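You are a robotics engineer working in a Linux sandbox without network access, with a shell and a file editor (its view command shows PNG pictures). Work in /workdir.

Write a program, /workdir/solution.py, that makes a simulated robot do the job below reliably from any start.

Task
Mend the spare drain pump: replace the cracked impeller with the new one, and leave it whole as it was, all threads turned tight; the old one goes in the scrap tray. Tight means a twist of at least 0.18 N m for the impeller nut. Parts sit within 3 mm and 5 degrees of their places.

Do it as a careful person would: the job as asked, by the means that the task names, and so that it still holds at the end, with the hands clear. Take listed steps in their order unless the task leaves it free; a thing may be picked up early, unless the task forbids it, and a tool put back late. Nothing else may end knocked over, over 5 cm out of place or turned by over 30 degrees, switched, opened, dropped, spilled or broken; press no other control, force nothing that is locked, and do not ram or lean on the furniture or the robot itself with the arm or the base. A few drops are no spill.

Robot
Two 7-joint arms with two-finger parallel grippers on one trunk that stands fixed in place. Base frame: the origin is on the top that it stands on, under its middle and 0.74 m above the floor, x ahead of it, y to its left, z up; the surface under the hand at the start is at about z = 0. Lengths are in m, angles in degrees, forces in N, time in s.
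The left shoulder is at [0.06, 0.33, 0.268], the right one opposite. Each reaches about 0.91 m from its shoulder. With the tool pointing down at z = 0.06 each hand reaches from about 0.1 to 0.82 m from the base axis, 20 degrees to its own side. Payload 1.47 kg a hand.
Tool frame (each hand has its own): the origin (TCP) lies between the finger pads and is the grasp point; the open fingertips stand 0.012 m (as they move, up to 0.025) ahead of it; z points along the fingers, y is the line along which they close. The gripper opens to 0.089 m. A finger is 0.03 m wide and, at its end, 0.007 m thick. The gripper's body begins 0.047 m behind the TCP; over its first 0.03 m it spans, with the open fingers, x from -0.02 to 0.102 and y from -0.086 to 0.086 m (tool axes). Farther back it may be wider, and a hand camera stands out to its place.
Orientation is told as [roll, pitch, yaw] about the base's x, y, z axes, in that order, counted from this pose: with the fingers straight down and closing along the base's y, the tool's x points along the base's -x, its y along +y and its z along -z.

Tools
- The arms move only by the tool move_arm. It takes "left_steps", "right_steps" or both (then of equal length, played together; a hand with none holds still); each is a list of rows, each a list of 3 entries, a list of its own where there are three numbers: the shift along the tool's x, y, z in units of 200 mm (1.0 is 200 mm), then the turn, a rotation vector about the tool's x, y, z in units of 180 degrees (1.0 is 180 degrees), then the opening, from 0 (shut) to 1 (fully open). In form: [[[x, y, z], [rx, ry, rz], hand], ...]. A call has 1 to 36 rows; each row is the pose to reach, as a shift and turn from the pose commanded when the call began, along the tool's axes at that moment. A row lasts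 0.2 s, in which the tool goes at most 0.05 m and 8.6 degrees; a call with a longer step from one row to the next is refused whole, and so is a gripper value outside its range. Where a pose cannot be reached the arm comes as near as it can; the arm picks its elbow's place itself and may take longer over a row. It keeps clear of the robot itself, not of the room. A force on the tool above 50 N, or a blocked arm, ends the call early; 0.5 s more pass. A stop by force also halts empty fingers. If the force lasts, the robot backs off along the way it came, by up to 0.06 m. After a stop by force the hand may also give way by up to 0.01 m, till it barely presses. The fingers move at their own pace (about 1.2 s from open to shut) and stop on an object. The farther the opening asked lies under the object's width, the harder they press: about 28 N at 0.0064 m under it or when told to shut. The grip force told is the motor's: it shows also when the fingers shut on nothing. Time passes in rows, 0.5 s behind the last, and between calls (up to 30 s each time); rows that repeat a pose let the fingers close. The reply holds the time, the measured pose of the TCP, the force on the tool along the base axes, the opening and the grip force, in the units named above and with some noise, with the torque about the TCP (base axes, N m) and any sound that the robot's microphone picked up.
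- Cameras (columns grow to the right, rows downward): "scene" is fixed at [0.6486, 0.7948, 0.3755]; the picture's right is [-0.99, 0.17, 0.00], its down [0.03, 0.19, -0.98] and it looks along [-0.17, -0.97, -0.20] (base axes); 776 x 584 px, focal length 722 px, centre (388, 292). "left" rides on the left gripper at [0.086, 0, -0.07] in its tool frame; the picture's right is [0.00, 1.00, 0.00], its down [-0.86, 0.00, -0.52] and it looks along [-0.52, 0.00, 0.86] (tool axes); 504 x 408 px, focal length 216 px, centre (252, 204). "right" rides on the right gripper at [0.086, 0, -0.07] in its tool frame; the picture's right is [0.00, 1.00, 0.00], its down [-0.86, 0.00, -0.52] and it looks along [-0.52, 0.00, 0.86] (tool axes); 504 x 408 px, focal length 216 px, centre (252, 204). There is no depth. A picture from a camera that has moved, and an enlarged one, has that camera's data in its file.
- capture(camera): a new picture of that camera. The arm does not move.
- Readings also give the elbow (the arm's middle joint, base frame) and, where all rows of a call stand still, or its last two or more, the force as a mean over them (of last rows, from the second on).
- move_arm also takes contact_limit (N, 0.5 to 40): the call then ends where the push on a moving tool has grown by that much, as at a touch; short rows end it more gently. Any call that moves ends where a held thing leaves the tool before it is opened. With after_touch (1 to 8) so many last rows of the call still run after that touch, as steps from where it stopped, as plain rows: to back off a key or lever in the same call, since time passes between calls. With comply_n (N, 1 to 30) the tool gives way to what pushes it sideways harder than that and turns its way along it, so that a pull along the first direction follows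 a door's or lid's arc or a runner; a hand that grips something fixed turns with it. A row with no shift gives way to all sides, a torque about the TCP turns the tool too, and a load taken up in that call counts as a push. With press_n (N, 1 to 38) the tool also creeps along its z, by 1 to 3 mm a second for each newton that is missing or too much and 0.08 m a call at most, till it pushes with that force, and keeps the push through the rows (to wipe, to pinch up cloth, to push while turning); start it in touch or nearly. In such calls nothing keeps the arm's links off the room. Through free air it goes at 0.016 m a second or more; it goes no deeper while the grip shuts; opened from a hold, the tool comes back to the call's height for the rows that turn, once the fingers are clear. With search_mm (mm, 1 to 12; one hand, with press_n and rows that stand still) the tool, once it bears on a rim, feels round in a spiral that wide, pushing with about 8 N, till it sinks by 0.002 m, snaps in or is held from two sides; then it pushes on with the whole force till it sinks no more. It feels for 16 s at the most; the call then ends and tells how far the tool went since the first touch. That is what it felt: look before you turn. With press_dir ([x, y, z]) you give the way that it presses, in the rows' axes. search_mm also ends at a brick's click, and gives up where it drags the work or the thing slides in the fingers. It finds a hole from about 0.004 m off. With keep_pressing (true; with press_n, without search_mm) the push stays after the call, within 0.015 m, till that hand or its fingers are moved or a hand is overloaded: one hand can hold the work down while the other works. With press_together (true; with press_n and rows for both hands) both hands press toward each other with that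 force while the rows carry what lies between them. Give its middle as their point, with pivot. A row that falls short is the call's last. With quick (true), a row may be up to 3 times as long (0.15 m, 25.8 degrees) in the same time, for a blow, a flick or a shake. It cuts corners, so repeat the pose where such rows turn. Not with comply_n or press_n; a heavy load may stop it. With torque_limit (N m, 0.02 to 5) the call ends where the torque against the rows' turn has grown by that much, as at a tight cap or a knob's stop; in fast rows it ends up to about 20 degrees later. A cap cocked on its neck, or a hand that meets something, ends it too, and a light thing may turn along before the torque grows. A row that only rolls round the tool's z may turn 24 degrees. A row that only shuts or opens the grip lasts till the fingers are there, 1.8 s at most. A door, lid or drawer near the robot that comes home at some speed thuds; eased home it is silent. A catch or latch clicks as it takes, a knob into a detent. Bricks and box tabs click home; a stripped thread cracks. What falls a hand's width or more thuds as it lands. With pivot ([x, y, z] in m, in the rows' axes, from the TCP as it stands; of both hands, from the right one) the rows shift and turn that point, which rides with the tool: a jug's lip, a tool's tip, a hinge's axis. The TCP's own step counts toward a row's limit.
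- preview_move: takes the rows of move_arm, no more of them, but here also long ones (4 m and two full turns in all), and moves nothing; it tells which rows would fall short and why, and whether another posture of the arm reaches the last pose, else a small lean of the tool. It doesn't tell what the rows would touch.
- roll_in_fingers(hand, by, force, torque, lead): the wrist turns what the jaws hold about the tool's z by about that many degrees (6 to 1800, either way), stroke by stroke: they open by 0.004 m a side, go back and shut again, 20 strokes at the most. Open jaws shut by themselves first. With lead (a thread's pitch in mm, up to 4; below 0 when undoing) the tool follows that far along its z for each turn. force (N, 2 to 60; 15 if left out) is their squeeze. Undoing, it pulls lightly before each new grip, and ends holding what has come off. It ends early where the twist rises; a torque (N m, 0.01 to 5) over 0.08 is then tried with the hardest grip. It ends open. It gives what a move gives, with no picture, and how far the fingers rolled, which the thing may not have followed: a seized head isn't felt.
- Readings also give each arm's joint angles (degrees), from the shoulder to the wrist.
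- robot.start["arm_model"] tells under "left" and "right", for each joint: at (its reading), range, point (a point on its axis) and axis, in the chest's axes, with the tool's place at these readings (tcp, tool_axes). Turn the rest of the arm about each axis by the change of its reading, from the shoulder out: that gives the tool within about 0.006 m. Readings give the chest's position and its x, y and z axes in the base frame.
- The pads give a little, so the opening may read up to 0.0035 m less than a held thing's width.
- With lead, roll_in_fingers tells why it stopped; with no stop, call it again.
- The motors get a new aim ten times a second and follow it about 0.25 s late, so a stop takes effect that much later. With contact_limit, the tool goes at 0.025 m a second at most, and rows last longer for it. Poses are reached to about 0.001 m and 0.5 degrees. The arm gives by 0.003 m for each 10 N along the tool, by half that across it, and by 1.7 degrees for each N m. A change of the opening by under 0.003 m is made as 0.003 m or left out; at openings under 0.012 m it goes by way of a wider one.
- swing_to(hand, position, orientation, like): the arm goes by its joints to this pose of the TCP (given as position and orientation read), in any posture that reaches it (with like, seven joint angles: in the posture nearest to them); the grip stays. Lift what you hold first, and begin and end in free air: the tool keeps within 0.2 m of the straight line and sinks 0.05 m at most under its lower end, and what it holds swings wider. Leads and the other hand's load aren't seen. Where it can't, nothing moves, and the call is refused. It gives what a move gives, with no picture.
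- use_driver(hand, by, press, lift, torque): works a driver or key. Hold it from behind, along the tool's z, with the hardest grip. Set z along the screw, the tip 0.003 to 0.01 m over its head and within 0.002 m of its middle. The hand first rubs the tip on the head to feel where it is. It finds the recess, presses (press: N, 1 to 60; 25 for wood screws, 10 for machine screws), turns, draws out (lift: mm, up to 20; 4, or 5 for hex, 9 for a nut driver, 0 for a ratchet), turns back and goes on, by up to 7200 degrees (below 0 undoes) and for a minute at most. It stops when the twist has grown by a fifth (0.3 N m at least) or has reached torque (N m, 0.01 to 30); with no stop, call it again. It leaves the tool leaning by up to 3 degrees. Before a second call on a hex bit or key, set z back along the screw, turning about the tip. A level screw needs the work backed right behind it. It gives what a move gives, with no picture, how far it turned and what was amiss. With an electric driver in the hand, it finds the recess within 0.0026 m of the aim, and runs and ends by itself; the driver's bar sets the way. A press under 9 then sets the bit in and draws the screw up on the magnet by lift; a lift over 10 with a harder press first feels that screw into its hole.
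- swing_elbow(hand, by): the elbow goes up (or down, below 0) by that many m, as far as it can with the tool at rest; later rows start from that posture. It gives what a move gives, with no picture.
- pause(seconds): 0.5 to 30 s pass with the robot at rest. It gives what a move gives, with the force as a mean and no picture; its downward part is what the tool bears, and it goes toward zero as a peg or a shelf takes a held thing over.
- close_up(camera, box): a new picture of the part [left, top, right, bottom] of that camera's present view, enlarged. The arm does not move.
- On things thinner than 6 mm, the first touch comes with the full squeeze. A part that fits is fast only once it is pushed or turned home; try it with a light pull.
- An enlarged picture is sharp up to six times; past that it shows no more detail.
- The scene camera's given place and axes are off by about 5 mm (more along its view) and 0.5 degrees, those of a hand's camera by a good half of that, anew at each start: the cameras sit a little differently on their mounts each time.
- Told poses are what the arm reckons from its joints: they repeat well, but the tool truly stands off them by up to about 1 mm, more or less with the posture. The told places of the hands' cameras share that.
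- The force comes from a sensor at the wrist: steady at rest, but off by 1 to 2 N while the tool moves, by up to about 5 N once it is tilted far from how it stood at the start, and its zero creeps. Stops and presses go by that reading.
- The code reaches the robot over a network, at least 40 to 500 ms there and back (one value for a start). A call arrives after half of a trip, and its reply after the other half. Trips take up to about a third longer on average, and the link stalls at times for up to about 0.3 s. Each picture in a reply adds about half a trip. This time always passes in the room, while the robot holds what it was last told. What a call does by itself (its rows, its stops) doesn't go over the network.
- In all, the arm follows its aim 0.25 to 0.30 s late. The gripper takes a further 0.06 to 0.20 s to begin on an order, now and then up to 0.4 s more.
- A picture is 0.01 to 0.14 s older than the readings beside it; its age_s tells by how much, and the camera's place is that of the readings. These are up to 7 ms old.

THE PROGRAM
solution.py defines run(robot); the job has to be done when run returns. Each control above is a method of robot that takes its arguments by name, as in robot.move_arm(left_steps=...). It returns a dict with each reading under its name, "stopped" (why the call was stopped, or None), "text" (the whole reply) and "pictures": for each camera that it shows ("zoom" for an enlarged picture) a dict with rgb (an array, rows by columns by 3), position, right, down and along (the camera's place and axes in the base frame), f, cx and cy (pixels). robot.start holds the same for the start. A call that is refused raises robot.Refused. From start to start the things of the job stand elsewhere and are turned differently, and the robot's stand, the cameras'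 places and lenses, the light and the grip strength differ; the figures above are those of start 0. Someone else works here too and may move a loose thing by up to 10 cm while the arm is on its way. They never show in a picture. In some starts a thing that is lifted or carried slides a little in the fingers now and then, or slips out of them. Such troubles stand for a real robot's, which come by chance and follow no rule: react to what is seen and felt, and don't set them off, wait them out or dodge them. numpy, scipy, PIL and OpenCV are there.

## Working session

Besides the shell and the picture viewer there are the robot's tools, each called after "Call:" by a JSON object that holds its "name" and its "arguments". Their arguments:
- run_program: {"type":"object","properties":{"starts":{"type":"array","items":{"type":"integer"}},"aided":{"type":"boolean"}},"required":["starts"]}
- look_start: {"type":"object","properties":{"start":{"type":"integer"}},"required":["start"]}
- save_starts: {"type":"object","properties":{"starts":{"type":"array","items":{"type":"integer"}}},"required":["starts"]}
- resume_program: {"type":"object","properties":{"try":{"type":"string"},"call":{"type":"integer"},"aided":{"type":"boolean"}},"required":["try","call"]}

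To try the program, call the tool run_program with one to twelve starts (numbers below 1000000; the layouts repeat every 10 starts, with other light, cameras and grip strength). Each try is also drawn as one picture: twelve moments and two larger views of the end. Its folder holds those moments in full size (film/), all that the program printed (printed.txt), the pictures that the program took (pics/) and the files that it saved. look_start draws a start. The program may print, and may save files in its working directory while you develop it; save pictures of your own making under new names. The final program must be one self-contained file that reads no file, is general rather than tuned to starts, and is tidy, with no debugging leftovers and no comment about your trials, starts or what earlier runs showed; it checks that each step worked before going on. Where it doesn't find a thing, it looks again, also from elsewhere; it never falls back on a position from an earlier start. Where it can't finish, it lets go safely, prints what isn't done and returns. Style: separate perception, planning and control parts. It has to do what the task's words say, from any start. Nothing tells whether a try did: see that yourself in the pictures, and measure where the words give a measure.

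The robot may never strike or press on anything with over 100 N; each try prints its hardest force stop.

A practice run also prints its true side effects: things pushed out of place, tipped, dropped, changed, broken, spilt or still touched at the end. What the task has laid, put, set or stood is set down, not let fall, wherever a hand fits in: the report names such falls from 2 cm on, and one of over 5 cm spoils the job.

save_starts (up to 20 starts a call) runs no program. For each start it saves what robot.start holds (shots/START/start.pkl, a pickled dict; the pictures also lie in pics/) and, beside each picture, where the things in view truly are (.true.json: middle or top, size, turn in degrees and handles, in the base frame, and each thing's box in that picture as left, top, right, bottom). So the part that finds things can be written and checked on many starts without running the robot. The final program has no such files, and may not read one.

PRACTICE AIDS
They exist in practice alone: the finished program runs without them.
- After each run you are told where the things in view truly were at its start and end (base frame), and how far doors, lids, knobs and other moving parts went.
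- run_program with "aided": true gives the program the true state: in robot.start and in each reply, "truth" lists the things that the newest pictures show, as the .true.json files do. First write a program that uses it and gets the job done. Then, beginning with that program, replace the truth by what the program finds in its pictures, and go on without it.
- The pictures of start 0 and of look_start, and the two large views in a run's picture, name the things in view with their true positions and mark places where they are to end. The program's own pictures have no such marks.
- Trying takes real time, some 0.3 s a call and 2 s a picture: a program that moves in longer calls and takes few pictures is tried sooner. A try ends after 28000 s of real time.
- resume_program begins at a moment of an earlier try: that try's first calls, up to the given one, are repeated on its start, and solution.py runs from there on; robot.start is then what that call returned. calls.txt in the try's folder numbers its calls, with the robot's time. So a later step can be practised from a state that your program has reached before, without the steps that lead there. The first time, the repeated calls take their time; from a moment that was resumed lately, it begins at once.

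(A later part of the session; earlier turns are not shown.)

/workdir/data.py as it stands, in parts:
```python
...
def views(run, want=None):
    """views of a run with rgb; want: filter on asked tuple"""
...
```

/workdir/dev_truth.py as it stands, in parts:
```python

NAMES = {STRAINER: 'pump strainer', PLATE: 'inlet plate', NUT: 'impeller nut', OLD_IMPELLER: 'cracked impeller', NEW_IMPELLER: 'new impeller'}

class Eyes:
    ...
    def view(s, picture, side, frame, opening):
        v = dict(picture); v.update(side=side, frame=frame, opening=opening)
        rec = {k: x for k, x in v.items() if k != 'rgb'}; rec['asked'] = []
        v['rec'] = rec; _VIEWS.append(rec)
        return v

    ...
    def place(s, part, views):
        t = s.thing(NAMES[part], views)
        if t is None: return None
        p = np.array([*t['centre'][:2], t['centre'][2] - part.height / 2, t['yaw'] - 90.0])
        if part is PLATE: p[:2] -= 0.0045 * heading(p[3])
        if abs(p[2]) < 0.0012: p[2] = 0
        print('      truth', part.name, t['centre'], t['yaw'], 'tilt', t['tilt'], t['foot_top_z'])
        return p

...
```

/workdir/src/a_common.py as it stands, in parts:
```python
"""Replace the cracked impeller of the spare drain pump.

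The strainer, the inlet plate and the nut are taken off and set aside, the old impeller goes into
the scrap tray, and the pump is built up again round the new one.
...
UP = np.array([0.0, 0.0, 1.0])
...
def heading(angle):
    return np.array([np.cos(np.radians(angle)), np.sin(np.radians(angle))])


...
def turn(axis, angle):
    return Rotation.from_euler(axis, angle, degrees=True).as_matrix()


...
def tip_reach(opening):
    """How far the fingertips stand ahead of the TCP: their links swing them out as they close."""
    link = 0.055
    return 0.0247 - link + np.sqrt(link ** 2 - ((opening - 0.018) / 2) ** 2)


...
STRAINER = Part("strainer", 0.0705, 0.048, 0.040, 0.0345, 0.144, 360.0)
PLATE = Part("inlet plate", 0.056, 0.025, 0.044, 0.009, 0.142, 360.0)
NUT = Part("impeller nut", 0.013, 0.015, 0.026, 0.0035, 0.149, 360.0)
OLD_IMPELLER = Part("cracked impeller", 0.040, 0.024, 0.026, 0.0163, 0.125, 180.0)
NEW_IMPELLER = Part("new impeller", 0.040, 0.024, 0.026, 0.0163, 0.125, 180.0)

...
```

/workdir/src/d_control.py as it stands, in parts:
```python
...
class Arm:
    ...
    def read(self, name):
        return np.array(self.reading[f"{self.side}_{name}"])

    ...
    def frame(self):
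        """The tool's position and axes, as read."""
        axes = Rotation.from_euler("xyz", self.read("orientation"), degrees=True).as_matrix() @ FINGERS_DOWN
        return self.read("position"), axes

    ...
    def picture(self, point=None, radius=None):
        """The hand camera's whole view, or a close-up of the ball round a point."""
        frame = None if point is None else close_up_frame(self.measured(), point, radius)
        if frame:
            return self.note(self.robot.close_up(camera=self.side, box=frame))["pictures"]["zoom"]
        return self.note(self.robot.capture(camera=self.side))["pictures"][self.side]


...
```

View /workdir/pics/s1.png

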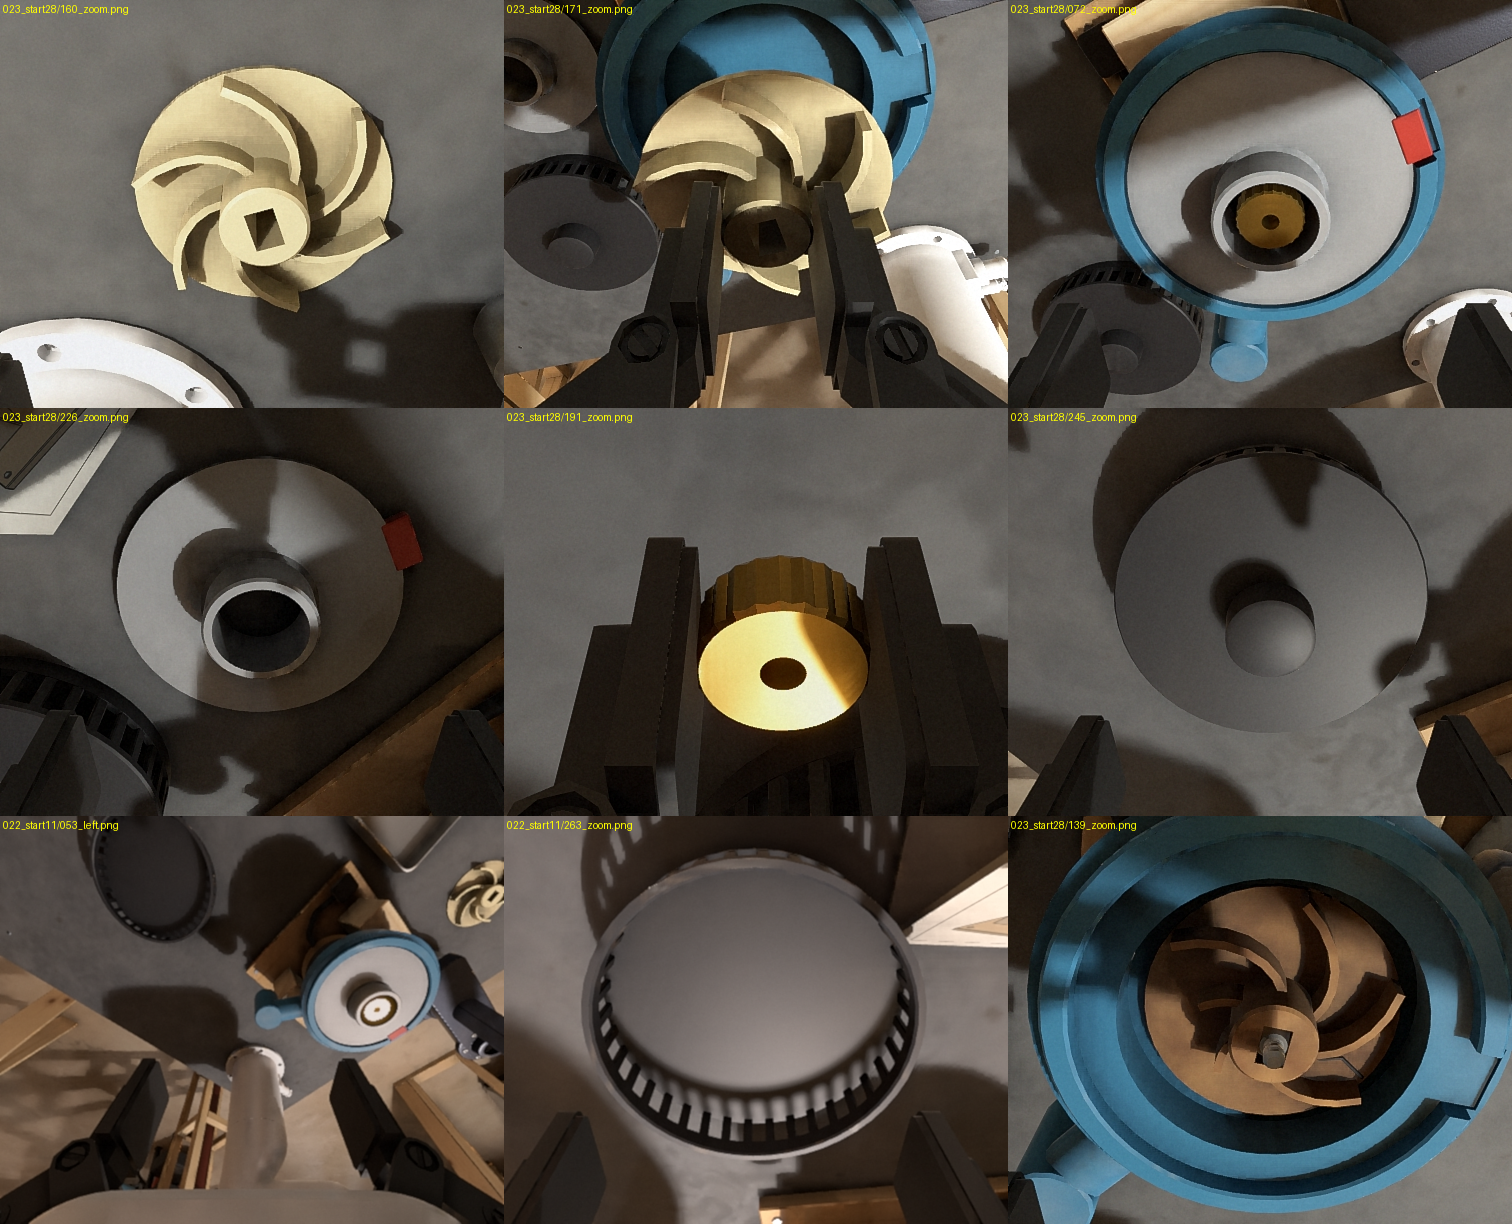

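```bash
mkdir -p /workdir/src && cd /workdir && cat > src/b1_core.py <<'EOF'


# ======================================================================================
# Perception: pictures, and outlines fitted to their edges
# ======================================================================================

def corners(*ranges):
    return np.array(list(product(*ranges)))


def hand_shapes(opening):
    """Convex pieces of the hand that its own camera sees, as points in the tool frame."""
    tip, half = tip_reach(opening), opening / 2
    shapes = [corners((-0.03, 0.026), (-0.06, 0.06), (-0.049, -0.06))]
    for side in (-1, 1):
        finger = np.vstack([corners((-0.016, 0.016), (half - 0.0003, half + 0.009), (tip + 0.001,)),
                            corners((-0.016, 0.016), (half - 0.0003, half + 0.016), (tip - 0.05,))])
        link = np.vstack([corners((-0.02, 0.02), (half + 0.002, half + 0.02), (tip - 0.026,)),
                          corners((-0.02, 0.02), (0.008, half + 0.045), (-0.055,))])
        shapes += [finger * [1, side, 1], link * [1, side, 1]]
    return shapes


class View:
    """A picture with its camera. The mount is how far the camera truly stands off its told place."""

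    def __init__(self, picture, side, frame, opening, mount):
        self.side, self.frame = side, frame
        self.rgb = np.asarray(picture["rgb"], np.float32)
        self.f, self.centre = float(picture["f"]), np.array([picture["cx"], picture["cy"]], float) - 0.5
        self.told = np.array(picture["position"], float), np.array([picture[k] for k in ("right", "down", "along")], float)
        self.position, self.axes = self.camera(mount)
        self.clear = np.ones(self.rgb.shape[:2], np.float32)
        self.fields = {}
        for shape in hand_shapes(opening):
            self.hide(frame[0] + shape @ frame[1].T)

    def camera(self, mount):
        position, axes = self.told
        return position + mount[:3] @ axes, Rotation.from_rotvec(mount[3:]).as_matrix() @ axes

    def project(self, points, mount=None):
        position, axes = (self.position, self.axes) if mount is None else self.camera(mount)
        seen = (points - position) @ axes.T
        return self.centre + self.f * seen[..., :2] / np.maximum(seen[..., 2:], 0.004)

    def hide(self, points):
        """Leave the picture of a convex thing out of account."""
        cv2.fillConvexPoly(self.clear, cv2.convexHull(np.clip(self.project(points), -9000, 9000).astype(np.int32)), 0.0)

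    def pixel_size(self, point):
        return np.linalg.norm(point[:3] - self.position) / self.f

    @staticmethod
    def sample(image, pixels):
        """The image's values at the pixels; nought outside it."""
        flat = pixels.reshape(-1, 2).astype(np.float32)
        padded = np.resize(flat, (len(flat) // 1024 + 1, 1024, 2))
        values = cv2.remap(image, padded, None, cv2.INTER_LINEAR).reshape(-1, *image.shape[2:])
        return values[:len(flat)].reshape(pixels.shape[:-1] + image.shape[2:])

    def edges(self, blur):
        """For each pixel, how clear an edge there is (0 to 1) and twice the angle of its normal, as a vector."""
        if blur not in self.fields:
            smooth = cv2.GaussianBlur(np.log(self.rgb + 15), (0, 0), blur)
            slope = cv2.Sobel(smooth, cv2.CV_32F, 1, 0, ksize=1) + 1j * cv2.Sobel(smooth, cv2.CV_32F, 0, 1, ksize=1)
            power = (np.abs(slope) ** 2).sum(axis=2)
            around = cv2.GaussianBlur(np.minimum(power, 30 * np.median(power)), (0, 0), 2 * blur)
            field = (slope ** 2).sum(axis=2) / (power + around + 2 * np.median(power) + 1e-6) * self.clear
            self.fields[blur] = np.dstack([field.real, field.imag]).astype(np.float32)
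        return self.fields[blur]

    def edges_on(self, points, blur):
        """The edges as they would lie on a level plane through the points: complex numbers, by the base's axes."""
        pixels = self.project(points)
        field = self.sample(self.edges(blur), pixels)
        field = field[..., 0] + 1j * field[..., 1]
        normal = np.sqrt(field)
        rays = points - self.position
        depth = rays @ self.axes[2]
        across = normal.real[..., None] * self.axes[0, :2] + normal.imag[..., None] * self.axes[1, :2]
        tilt = (normal.real * (rays @ self.axes[0]) + normal.imag * (rays @ self.axes[1])) / np.maximum(depth, 0.004)
        level = (across - tilt[..., None] * self.axes[2, :2]) @ [1, 1j]
        return np.abs(field) * level ** 2 / (np.abs(level) ** 2 + 1e-12) * (depth > 0.004)

    def find_edges(self, pixels, normals, reach):
        """Along each normal, the offset of the likeliest edge within reach, and how clear it is (0 to 1)."""
        offsets = np.arange(-np.ceil(2 * reach) - 2, np.ceil(2 * reach) + 3) / 2
        if "smooth" not in self.fields:
            self.fields["smooth"] = cv2.GaussianBlur(self.rgb, (0, 0), 0.8)
        grid = pixels[:, None, None] + offsets[:, None, None] * normals[:, None, None] \
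            + np.array([-2.0, 0.0, 2.0])[:, None] * (normals[:, ::-1] * [1, -1])[:, None, None]
        profile = self.sample(self.fields["smooth"], grid).mean(axis=2)
        slope = np.linalg.norm(profile[:, 2:] - profile[:, :-2], axis=2)
        contrast = slope / (profile[:, 1:-1].mean(axis=2) + 25)
        clearness = (contrast / (contrast + 0.05))[:, 1:-1]
        before, here, after = slope[:, :-2], slope[:, 1:-1], slope[:, 2:]
        merit = clearness * ((here > before) & (here >= after)) * np.exp(-(offsets[2:-2] / reach) ** 2)
        best = np.arange(len(pixels)), merit.argmax(axis=1)
        shift = (before - after)[best] / (4 * np.minimum((before + after - 2 * here)[best], -1e-6))
        seen = self.sample(self.clear, grid[:, [0, len(offsets) // 2, -1], 1]).min(axis=1) > 0.99
        return offsets[2:-2][best[1]] + np.clip(shift, -0.25, 0.25), clearness[best] * (merit[best] > 0), seen


def ring(radius, z, count=48):
    """A curve is rows of (point, direction along it)."""
    return np.array([[*(radius * heading(a)), z, *heading(a + 90), 0.0] for a in np.arange(count) * 360.0 / count])


def line(start, end, count):
    start, end = np.array(start, float), np.array(end, float)
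    way = (end - start) / np.linalg.norm(end - start)
    return np.array([[*(start + (end - start) * (k + 0.5) / count), *way] for k in range(count)])


def oblong(x, y, z, count, inset=0.0):
    """The sides of a level rectangle, less a piece at each corner."""
    return np.vstack([line((s * x / 2, inset - y / 2, z), (s * x / 2, y / 2 - inset, z), count) for s in (-1, 1)]
                     + [line((inset - x / 2, s * y / 2, z), (x / 2 - inset, s * y / 2, z), count) for s in (-1, 1)])


def turned(curve, angle):
    return (curve.reshape(-1, 3) @ turn("z", angle).T).reshape(-1, 6)


class Outline:
    """The edges of a thing in its own frame, and the round bodies (radius, low, high) that may hide some of them."""

    def __init__(self, curves, bodies=()):
        self.curve, self.bodies = np.vstack(curves), bodies

    @staticmethod
    def stance(place):
        """The axes of a thing whose place may go on with its tilts about the base's x and y."""
        tilt = np.radians([*place[4:6], 0.0]) if len(place) > 4 else np.zeros(3)
        return Rotation.from_rotvec(tilt).as_matrix() @ turn("z", place[3])

    def at(self, place):
        axes = self.stance(place)
        return place[:3] + self.curve[:, :3] @ axes.T, self.curve[:, 3:] @ axes.T

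    def unhidden(self, place, view):
        points, shown = self.curve[:, :3], np.ones(len(self.curve), bool)
        rays = (view.position - place[:3]) @ self.stance(place) - points
        nearest = -(points[:, :2] * rays[:, :2]).sum(axis=1) / (rays[:, :2] ** 2).sum(axis=1)
        for radius, low, high in self.bodies:
            span = np.sort((np.array([[low + 0.0005], [high - 0.0005]]) - points[:, 2]) / rays[:, 2], axis=0)
            share = np.clip(nearest, np.maximum(span[0], 0), span[1])
            shown &= (span[1] < 0) | (np.linalg.norm(points[:, :2] + share[:, None] * rays[:, :2], axis=1) > radius - 0.0001)
        return shown

    def match(self, place, view, reach):
        """For the points that show: their numbers, the edge pixels found for them, the normals there, and weights."""
        points, ways = self.at(place)
        pixels = view.project(points)
        normals = (view.project(points + 1e-4 * ways) - pixels)[:, ::-1] * [1, -1]
        normals /= np.linalg.norm(normals, axis=1, keepdims=True) + 1e-12
        offsets, clearness, seen = view.find_edges(pixels, normals, reach)
        shown = np.flatnonzero(seen & self.unhidden(place, view))
        return shown, (pixels + offsets[:, None] * normals)[shown], normals[shown], clearness[shown]

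    def misses(self, place, view, match, mount=None):
        shown, pixels, normals, _ = match
        return ((view.project(self.at(place)[0][shown], mount) - pixels) * normals).sum(axis=1)

    def support(self, place, view):
        """How well the edges that show lie on edges of the picture, from 0 to 1."""
        match = self.match(place, view, 3.0)
        slack = max(1.0, 0.0003 / view.pixel_size(place))
        agreed = match[3] * np.exp(-(self.misses(place, view, match) / slack) ** 2 / 2)
        return float(agreed.sum() / max(len(agreed), 0.35 * len(self.curve)))

    def fit(self, views, guess, spread, reach=0.002):
        """The place near the guess at which the outline lies best on the edges; spread is how far it may be off."""
        free, place = np.flatnonzero(spread), np.array(guess, float)

        def placed(steps):
            return guess + np.bincount(free, steps * spread[free], len(guess))

        steps = np.zeros(len(free))
        for share in (1.0, 0.6, 0.4, 0.3):
            reaches = [max(2.0, share * reach / view.pixel_size(place)) for view in views]
            matches = [self.match(place, view, r) for view, r in zip(views, reaches)]
            steps = solve(lambda steps: np.concatenate([
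                self.misses(placed(steps), view, match) / (0.3 * r) for view, match, r in zip(views, matches, reaches)]),
                steps, np.concatenate([match[3] for match in matches]))
            place = placed(steps)
        return place

    def sweep(self, views, middle, span, cell, yaws):
        """How well the outline fits at each yaw and each point of a level grid round the middle; gives that and the grid."""
        counts = np.round(np.broadcast_to(span, 2) / cell).astype(int)
        rim = int(np.linalg.norm(self.curve[:, :2], axis=1).max() / cell) + 2
        axes = [middle[k] + cell * np.arange(-counts[k] - rim, counts[k] + rim + 1) for k in (0, 1)]
        grid = np.stack(np.meshgrid(*axes, [middle[2]], indexing="ij"), axis=-1)[:, :, 0]
        scores = np.zeros((len(yaws), *(2 * counts + 1)), np.float32)
        for level in np.unique(self.curve[:, 2]):
            field = sum(view.edges_on(grid + UP * level, max(1.0, round(0.9 * cell / view.pixel_size(middle)))) for view in views)
            real, imaginary = field.real.astype(np.float32), field.imag.astype(np.float32)
            for score, yaw in zip(scores, yaws):
                for x, y, _, a, b, _ in turned(self.curve[self.curve[:, 2] == level], yaw):
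                    i, j = rim + round(x / cell), rim + round(y / cell)
                    window = np.s_[i:i + score.shape[0], j:j + score.shape[1]]
                    score += np.float32(b * b - a * a) * real[window] - np.float32(2 * a * b) * imaginary[window]
        return scores / len(self.curve), grid[rim:-rim, rim:-rim]


def solve(misses, steps, weights):
    """Robust least squares: the steps, each expected within about 1 of nought, that make the misses least."""
    for _ in range(4):
        now = misses(steps)
        slopes = np.column_stack([misses(steps + 1e-3 * unit) - now for unit in np.eye(len(steps))]) / 1e-3
        weighted = slopes.T * (0.3 * weights / (1 + now ** 2) ** 2)
        steps = steps - np.linalg.solve(weighted @ slopes + np.eye(len(steps)), weighted @ now + steps)
    return steps


def peaks(scores, grid, yaws, count, apart):
    """The best places of a sweep, each with its score."""
    best, which, found = scores.max(axis=0), scores.argmax(axis=0), []
    for _ in range(count):
        cell = np.unravel_index(best.argmax(), best.shape)
        if best[cell] > 0:
            found.append((float(best[cell]), np.append(grid[cell], yaws[which[cell]])))
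            best[np.linalg.norm(grid - grid[cell], axis=2) < apart] = 0
    return found
EOF
cat > pv.py <<'EOF'
import numpy as np, cv2, data
from PIL import Image
exec(open('/workdir/src/a_common.py').read()); exec(open('/workdir/src/b1_core.py').read())
import os
if os.path.exists('/workdir/src/b2_eyes.py'): exec(open('/workdir/src/b2_eyes.py').read())
np.set_printoptions(precision=4,suppress=True,linewidth=170)
PARTS={p.name:p for p in (STRAINER,PLATE,NUT,OLD_IMPELLER,NEW_IMPELLER)}
NAMES = {STRAINER: 'pump strainer', PLATE: 'inlet plate', NUT: 'impeller nut', OLD_IMPELLER: 'cracked impeller', NEW_IMPELLER: 'new impeller'}
def thing(v,name):
    return next((t for t in v['truth'] or [] if t['name']==name),None)
def true_place(v,part):
    t=thing(v,NAMES[part])
    if t is None: return None
    p=np.array([*t['centre'][:2], sum(t['foot_top_z'])/2-part.height/2, t['yaw']-90.0])
    if part is PLATE: p[:2]-=0.0045*heading(p[3])
    return p
def mk(v,mount=np.zeros(6)): return View(v,v['side'],v['frame'],v['opening'],mount)
def draw(view,items=(),gain=1.0,mask=True):
    im=np.clip(255*(view.rgb/255)**0.7*gain,0,255).astype(np.uint8).copy()
    if mask:
        cs,_=cv2.findContours((view.clear<0.5).astype(np.uint8),cv2.RETR_LIST,cv2.CHAIN_APPROX_NONE); cv2.drawContours(im,cs,-1,(255,0,255),1)
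    for o,p,col in items:
        px=view.project(o.at(p)[0])[o.unhidden(p,view)]
        for u,w in px: cv2.circle(im,(int(round(u*16)),int(round(w*16))),18,col,-1,cv2.LINE_AA,4)
    return im
def grid(ims,out='/workdir/pics/s1.png',cols=4,scale=1.0,labels=None):
    ims=[cv2.resize(i,None,fx=scale,fy=scale,interpolation=cv2.INTER_AREA) for i in ims]
    h=max(i.shape[0] for i in ims); w=max(i.shape[1] for i in ims)
    S=np.zeros((h*((len(ims)+cols-1)//cols),w*cols,3),np.uint8)
    for k,i in enumerate(ims):
        if labels: cv2.putText(i,labels[k],(3,13),0,0.42,(255,255,0),1,cv2.LINE_AA)
        S[k//cols*h:k//cols*h+i.shape[0],k%cols*w:k%cols*w+i.shape[1]]=i
    Image.fromarray(S).save(out)
EOF
python3 - <<'EOF'
from pv import *
V=data.views('023_start28')
ims=[draw(mk(V[i])) for i in (2,12,13,20,23,26,29,33)]
grid(ims,scale=0.85)
EOF
```

```text
(no output)
```

View /workdir/pics/s1.png

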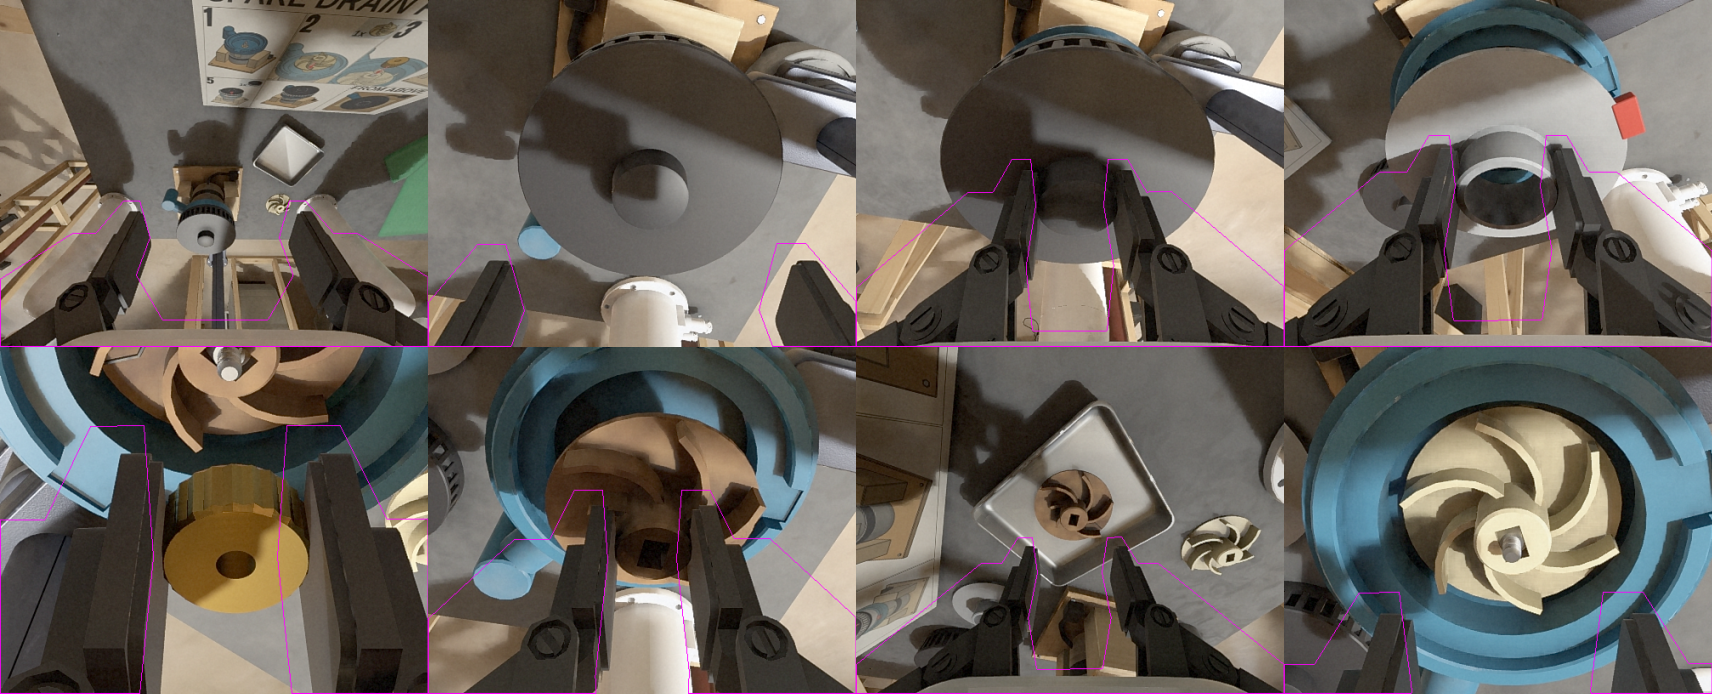

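```bash
cd /workdir && wc -l src/*.py *.py && cat build.sh && cat src/a_common.py src/b1_core.py
```

```text
   138 src/a_common.py
   226 src/b1_core.py
   219 src/c_planning.py
   191 src/d_control.py
   450 src/e_job.py
    15 data.py
    73 dev_log.py
    75 dev_truth.py
     9 ed.py
    24 exp.py
    20 exp_tail.py
    20 kin.py
    13 kin0.py
    14 lg.py
    48 lib0.py
    74 mock.py
    33 pv.py
    14 sheet.py
  1146 solution.py
    23 util.py
  2825 total
#!/bin/bash
# build.sh truth|log|final
cd /workdir
case $1 in
truth) cat src/a_common.py src/c_planning.py src/d_control.py src/e_job.py dev_log.py dev_truth.py > solution.py;;
log) cat src/a_common.py src/b_perception.py src/c_planning.py src/d_control.py src/e_job.py dev_log.py dev_eyes.py > solution.py;;
final) cat src/a_common.py src/b_perception.py src/c_planning.py src/d_control.py src/e_job.py > solution.py;;
esac
python3 -m pyflakes solution.py 2>/dev/null; python3 -c "import solution"; wc -l solution.py
"""Replace the cracked impeller of the spare drain pump.

The strainer, the inlet plate and the nut are taken off and set aside, the old impeller goes into
the scrap tray, and the pump is built up again round the new one.

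Lengths are in m and angles in degrees. A hand's pose is (x, y, z, yaw, lean): fingers down, turned
by yaw about the vertical and leant about the line along which they close. A thing's place is
(x, y, z, yaw): the middle of its underside and the way that it faces.
"""
from dataclasses import dataclass, field
from itertools import islice, product

import cv2
import numpy as np
from scipy.optimize import least_squares
from scipy.spatial.transform import Rotation


# ======================================================================================
# Geometry, and the things of the job
# ======================================================================================

UP = np.array([0.0, 0.0, 1.0])
FINGERS_DOWN = np.diag([-1.0, 1.0, -1.0])
FULL_OPENING = 0.0887


class Trouble(Exception):
    """A step did not work."""


class Lost(Trouble):
    """The part is not in the hand."""


def wrap(angle, period=360.0):
    return (angle + period / 2) % period - period / 2


def heading(angle):
    return np.array([np.cos(np.radians(angle)), np.sin(np.radians(angle))])


def bearing(vector):
    return float(np.degrees(np.arctan2(vector[1], vector[0])))


def turn(axis, angle):
    return Rotation.from_euler(axis, angle, degrees=True).as_matrix()


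def tool_axes(pose):
    return turn("z", pose[3]) @ FINGERS_DOWN @ turn("y", pose[4])


def moved(pose, x=0.0, y=0.0, z=0.0, yaw=0.0):
    return np.asarray(pose) + [x, y, z, yaw, 0.0]


def backed(pose, distance):
    """The pose drawn back along the fingers."""
    return moved(pose, *(-distance * tool_axes(pose)[:, 2]))


def tip_reach(opening):
    """How far the fingertips stand ahead of the TCP: their links swing them out as they close."""
    link = 0.055
    return 0.0247 - link + np.sqrt(link ** 2 - ((opening - 0.018) / 2) ** 2)


@dataclass(frozen=True)
class Part:
    name: str
    radius: float
    height: float
    width: float      # of the round boss by which it is held
    boss: float       # the fingertips stay this high over its underside
    seat: float       # height of its underside in the pump
    period: float     # it fits again after this much of a turn


STRAINER = Part("strainer", 0.0705, 0.048, 0.040, 0.0345, 0.144, 360.0)
PLATE = Part("inlet plate", 0.056, 0.025, 0.044, 0.009, 0.142, 360.0)
NUT = Part("impeller nut", 0.013, 0.015, 0.026, 0.0035, 0.149, 360.0)
OLD_IMPELLER = Part("cracked impeller", 0.040, 0.024, 0.026, 0.0163, 0.125, 180.0)
NEW_IMPELLER = Part("new impeller", 0.040, 0.024, 0.026, 0.0163, 0.125, 180.0)

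THREAD_PITCH = 0.001
TIGHT = 0.18          # N m
CASING_TOP = 0.151
TRAY_SIZE = (0.130, 0.150, 0.028)
TRAY_FLOOR = 0.004
LEAFLET_SIZE = (0.193, 0.420, 0.265)


@dataclass
class Hold:
    """How a part sits in the hand."""
    part: Part
    offset: np.ndarray    # the middle of its underside, in the tool frame
    yaw: float            # its yaw less the hand's
    lean: float           # the hand's lean at which it is level

    @classmethod
    def of(cls, part, place, pose):
        return cls(part, tool_axes(pose).T @ (place[:3] - pose[:3]), place[3] - pose[3], pose[4])

    def pose_for(self, place):
        pose = np.array([0.0, 0.0, 0.0, place[3] - self.yaw, self.lean])
        pose[:3] = place[:3] - tool_axes(pose) @ self.offset
        return pose

    def pose_at(self, point, yaw):
        return self.pose_for(np.append(point[:3], yaw + self.yaw))

    def is_square(self):
        """Whether it is level, and near the middle of the fingers."""
        return abs(self.lean) < 3.0 and abs(self.offset[0]) < 0.006

    def place_at(self, pose):
        return np.append(pose[:3] + tool_axes(pose) @ self.offset, pose[3] + self.yaw)


@dataclass
class Bench:
    """What is known of the workplace."""
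    pump: np.ndarray = None       # faces the way of the notch in its casing
    tray: np.ndarray = None
    leaflet: np.ndarray = None
    room: np.ndarray = None       # (x, y, distance to the nearest thing or edge) over the bare top
    places: dict = field(default_factory=dict)

    def in_pump(self, place):
        return np.linalg.norm(place[:2] - self.pump[:2]) < 0.06 and place[2] > 0.1

    def in_tray(self, place):
        inside = turn("z", -self.tray[3])[:2, :2] @ (place[:2] - self.tray[:2])
        return bool(np.all(np.abs(inside) < np.array(TRAY_SIZE[:2]) / 2 - 0.03)) and place[2] < 0.02


# ======================================================================================
# Perception: pictures, and outlines fitted to their edges
# ======================================================================================

def corners(*ranges):
    return np.array(list(product(*ranges)))


def hand_shapes(opening):
    """Convex pieces of the hand that its own camera sees, as points in the tool frame."""
    tip, half = tip_reach(opening), opening / 2
    shapes = [corners((-0.03, 0.026), (-0.06, 0.06), (-0.049, -0.06))]
    for side in (-1, 1):
        finger = np.vstack([corners((-0.016, 0.016), (half - 0.0003, half + 0.009), (tip + 0.001,)),
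                            corners((-0.016, 0.016), (half - 0.0003, half + 0.016), (tip - 0.05,))])
        link = np.vstack([corners((-0.02, 0.02), (half + 0.002, half + 0.02), (tip - 0.026,)),
                          corners((-0.02, 0.02), (0.008, half + 0.045), (-0.055,))])
        shapes += [finger * [1, side, 1], link * [1, side, 1]]
    return shapes


class View:
    """A picture with its camera. The mount is how far the camera truly stands off its told place."""

    def __init__(self, picture, side, frame, opening, mount):
        self.side, self.frame = side, frame
        self.rgb = np.asarray(picture["rgb"], np.float32)
        self.f, self.centre = float(picture["f"]), np.array([picture["cx"], picture["cy"]], float) - 0.5
        self.told = np.array(picture["position"], float), np.array([picture[k] for k in ("right", "down", "along")], float)
        self.position, self.axes = self.camera(mount)
        self.clear = np.ones(self.rgb.shape[:2], np.float32)
        self.fields = {}
        for shape in hand_shapes(opening):
            self.hide(frame[0] + shape @ frame[1].T)

    def camera(self, mount):
        position, axes = self.told
        return position + mount[:3] @ axes, Rotation.from_rotvec(mount[3:]).as_matrix() @ axes

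    def project(self, points, mount=None):
        position, axes = (self.position, self.axes) if mount is None else self.camera(mount)
        seen = (points - position) @ axes.T
        return self.centre + self.f * seen[..., :2] / np.maximum(seen[..., 2:], 0.004)

    def hide(self, points):
        """Leave the picture of a convex thing out of account."""
        cv2.fillConvexPoly(self.clear, cv2.convexHull(np.clip(self.project(points), -9000, 9000).astype(np.int32)), 0.0)

    def pixel_size(self, point):
        return np.linalg.norm(point[:3] - self.position) / self.f

    @staticmethod
    def sample(image, pixels):
        """The image's values at the pixels; nought outside it."""
        flat = pixels.reshape(-1, 2).astype(np.float32)
        padded = np.resize(flat, (len(flat) // 1024 + 1, 1024, 2))
        values = cv2.remap(image, padded, None, cv2.INTER_LINEAR).reshape(-1, *image.shape[2:])
        return values[:len(flat)].reshape(pixels.shape[:-1] + image.shape[2:])

    def edges(self, blur):
        """For each pixel, how clear an edge there is (0 to 1) and twice the angle of its normal, as a vector."""
        if blur not in self.fields:
            smooth = cv2.GaussianBlur(np.log(self.rgb + 15), (0, 0), blur)
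            slope = cv2.Sobel(smooth, cv2.CV_32F, 1, 0, ksize=1) + 1j * cv2.Sobel(smooth, cv2.CV_32F, 0, 1, ksize=1)
            power = (np.abs(slope) ** 2).sum(axis=2)
            around = cv2.GaussianBlur(np.minimum(power, 30 * np.median(power)), (0, 0), 2 * blur)
            field = (slope ** 2).sum(axis=2) / (power + around + 2 * np.median(power) + 1e-6) * self.clear
            self.fields[blur] = np.dstack([field.real, field.imag]).astype(np.float32)
        return self.fields[blur]

    def edges_on(self, points, blur):
        """The edges as they would lie on a level plane through the points: complex numbers, by the base's axes."""
        pixels = self.project(points)
        field = self.sample(self.edges(blur), pixels)
        field = field[..., 0] + 1j * field[..., 1]
        normal = np.sqrt(field)
        rays = points - self.position
        depth = rays @ self.axes[2]
        across = normal.real[..., None] * self.axes[0, :2] + normal.imag[..., None] * self.axes[1, :2]
        tilt = (normal.real * (rays @ self.axes[0]) + normal.imag * (rays @ self.axes[1])) / np.maximum(depth, 0.004)
        level = (across - tilt[..., None] * self.axes[2, :2]) @ [1, 1j]
        return np.abs(field) * level ** 2 / (np.abs(level) ** 2 + 1e-12) * (depth > 0.004)

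    def find_edges(self, pixels, normals, reach):
        """Along each normal, the offset of the likeliest edge within reach, and how clear it is (0 to 1)."""
        offsets = np.arange(-np.ceil(2 * reach) - 2, np.ceil(2 * reach) + 3) / 2
        if "smooth" not in self.fields:
            self.fields["smooth"] = cv2.GaussianBlur(self.rgb, (0, 0), 0.8)
        grid = pixels[:, None, None] + offsets[:, None, None] * normals[:, None, None] \
            + np.array([-2.0, 0.0, 2.0])[:, None] * (normals[:, ::-1] * [1, -1])[:, None, None]
        profile = self.sample(self.fields["smooth"], grid).mean(axis=2)
        slope = np.linalg.norm(profile[:, 2:] - profile[:, :-2], axis=2)
        contrast = slope / (profile[:, 1:-1].mean(axis=2) + 25)
        clearness = (contrast / (contrast + 0.05))[:, 1:-1]
        before, here, after = slope[:, :-2], slope[:, 1:-1], slope[:, 2:]
        merit = clearness * ((here > before) & (here >= after)) * np.exp(-(offsets[2:-2] / reach) ** 2)
        best = np.arange(len(pixels)), merit.argmax(axis=1)
        shift = (before - after)[best] / (4 * np.minimum((before + after - 2 * here)[best], -1e-6))
        seen = self.sample(self.clear, grid[:, [0, len(offsets) // 2, -1], 1]).min(axis=1) > 0.99
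        return offsets[2:-2][best[1]] + np.clip(shift, -0.25, 0.25), clearness[best] * (merit[best] > 0), seen


def ring(radius, z, count=48):
    """A curve is rows of (point, direction along it)."""
    return np.array([[*(radius * heading(a)), z, *heading(a + 90), 0.0] for a in np.arange(count) * 360.0 / count])


def line(start, end, count):
    start, end = np.array(start, float), np.array(end, float)
    way = (end - start) / np.linalg.norm(end - start)
    return np.array([[*(start + (end - start) * (k + 0.5) / count), *way] for k in range(count)])


def oblong(x, y, z, count, inset=0.0):
    """The sides of a level rectangle, less a piece at each corner."""
    return np.vstack([line((s * x / 2, inset - y / 2, z), (s * x / 2, y / 2 - inset, z), count) for s in (-1, 1)]
                     + [line((inset - x / 2, s * y / 2, z), (x / 2 - inset, s * y / 2, z), count) for s in (-1, 1)])


def turned(curve, angle):
    return (curve.reshape(-1, 3) @ turn("z", angle).T).reshape(-1, 6)


class Outline:
    """The edges of a thing in its own frame, and the round bodies (radius, low, high) that may hide some of them."""

    def __init__(self, curves, bodies=()):
        self.curve, self.bodies = np.vstack(curves), bodies

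    @staticmethod
    def stance(place):
        """The axes of a thing whose place may go on with its tilts about the base's x and y."""
        tilt = np.radians([*place[4:6], 0.0]) if len(place) > 4 else np.zeros(3)
        return Rotation.from_rotvec(tilt).as_matrix() @ turn("z", place[3])

    def at(self, place):
        axes = self.stance(place)
        return place[:3] + self.curve[:, :3] @ axes.T, self.curve[:, 3:] @ axes.T

    def unhidden(self, place, view):
        points, shown = self.curve[:, :3], np.ones(len(self.curve), bool)
        rays = (view.position - place[:3]) @ self.stance(place) - points
        nearest = -(points[:, :2] * rays[:, :2]).sum(axis=1) / (rays[:, :2] ** 2).sum(axis=1)
        for radius, low, high in self.bodies:
            span = np.sort((np.array([[low + 0.0005], [high - 0.0005]]) - points[:, 2]) / rays[:, 2], axis=0)
            share = np.clip(nearest, np.maximum(span[0], 0), span[1])
            shown &= (span[1] < 0) | (np.linalg.norm(points[:, :2] + share[:, None] * rays[:, :2], axis=1) > radius - 0.0001)
        return shown

    def match(self, place, view, reach):
        """For the points that show: their numbers, the edge pixels found for them, the normals there, and weights."""
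        points, ways = self.at(place)
        pixels = view.project(points)
        normals = (view.project(points + 1e-4 * ways) - pixels)[:, ::-1] * [1, -1]
        normals /= np.linalg.norm(normals, axis=1, keepdims=True) + 1e-12
        offsets, clearness, seen = view.find_edges(pixels, normals, reach)
        shown = np.flatnonzero(seen & self.unhidden(place, view))
        return shown, (pixels + offsets[:, None] * normals)[shown], normals[shown], clearness[shown]

    def misses(self, place, view, match, mount=None):
        shown, pixels, normals, _ = match
        return ((view.project(self.at(place)[0][shown], mount) - pixels) * normals).sum(axis=1)

    def support(self, place, view):
        """How well the edges that show lie on edges of the picture, from 0 to 1."""
        match = self.match(place, view, 3.0)
        slack = max(1.0, 0.0003 / view.pixel_size(place))
        agreed = match[3] * np.exp(-(self.misses(place, view, match) / slack) ** 2 / 2)
        return float(agreed.sum() / max(len(agreed), 0.35 * len(self.curve)))

    def fit(self, views, guess, spread, reach=0.002):
        """The place near the guess at which the outline lies best on the edges; spread is how far it may be off."""
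        free, place = np.flatnonzero(spread), np.array(guess, float)

        def placed(steps):
            return guess + np.bincount(free, steps * spread[free], len(guess))

        steps = np.zeros(len(free))
        for share in (1.0, 0.6, 0.4, 0.3):
            reaches = [max(2.0, share * reach / view.pixel_size(place)) for view in views]
            matches = [self.match(place, view, r) for view, r in zip(views, reaches)]
            steps = solve(lambda steps: np.concatenate([
                self.misses(placed(steps), view, match) / (0.3 * r) for view, match, r in zip(views, matches, reaches)]),
                steps, np.concatenate([match[3] for match in matches]))
            place = placed(steps)
        return place

    def sweep(self, views, middle, span, cell, yaws):
        """How well the outline fits at each yaw and each point of a level grid round the middle; gives that and the grid."""
        counts = np.round(np.broadcast_to(span, 2) / cell).astype(int)
        rim = int(np.linalg.norm(self.curve[:, :2], axis=1).max() / cell) + 2
        axes = [middle[k] + cell * np.arange(-counts[k] - rim, counts[k] + rim + 1) for k in (0, 1)]
        grid = np.stack(np.meshgrid(*axes, [middle[2]], indexing="ij"), axis=-1)[:, :, 0]
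        scores = np.zeros((len(yaws), *(2 * counts + 1)), np.float32)
        for level in np.unique(self.curve[:, 2]):
            field = sum(view.edges_on(grid + UP * level, max(1.0, round(0.9 * cell / view.pixel_size(middle)))) for view in views)
            real, imaginary = field.real.astype(np.float32), field.imag.astype(np.float32)
            for score, yaw in zip(scores, yaws):
                for x, y, _, a, b, _ in turned(self.curve[self.curve[:, 2] == level], yaw):
                    i, j = rim + round(x / cell), rim + round(y / cell)
                    window = np.s_[i:i + score.shape[0], j:j + score.shape[1]]
                    score += np.float32(b * b - a * a) * real[window] - np.float32(2 * a * b) * imaginary[window]
        return scores / len(self.curve), grid[rim:-rim, rim:-rim]


def solve(misses, steps, weights):
    """Robust least squares: the steps, each expected within about 1 of nought, that make the misses least."""
    for _ in range(4):
        now = misses(steps)
        slopes = np.column_stack([misses(steps + 1e-3 * unit) - now for unit in np.eye(len(steps))]) / 1e-3
        weighted = slopes.T * (0.3 * weights / (1 + now ** 2) ** 2)
        steps = steps - np.linalg.solve(weighted @ slopes + np.eye(len(steps)), weighted @ now + steps)
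    return steps


def peaks(scores, grid, yaws, count, apart):
    """The best places of a sweep, each with its score."""
    best, which, found = scores.max(axis=0), scores.argmax(axis=0), []
    for _ in range(count):
        cell = np.unravel_index(best.argmax(), best.shape)
        if best[cell] > 0:
            found.append((float(best[cell]), np.append(grid[cell], yaws[which[cell]])))
            best[np.linalg.norm(grid - grid[cell], axis=2) < apart] = 0
    return found
```

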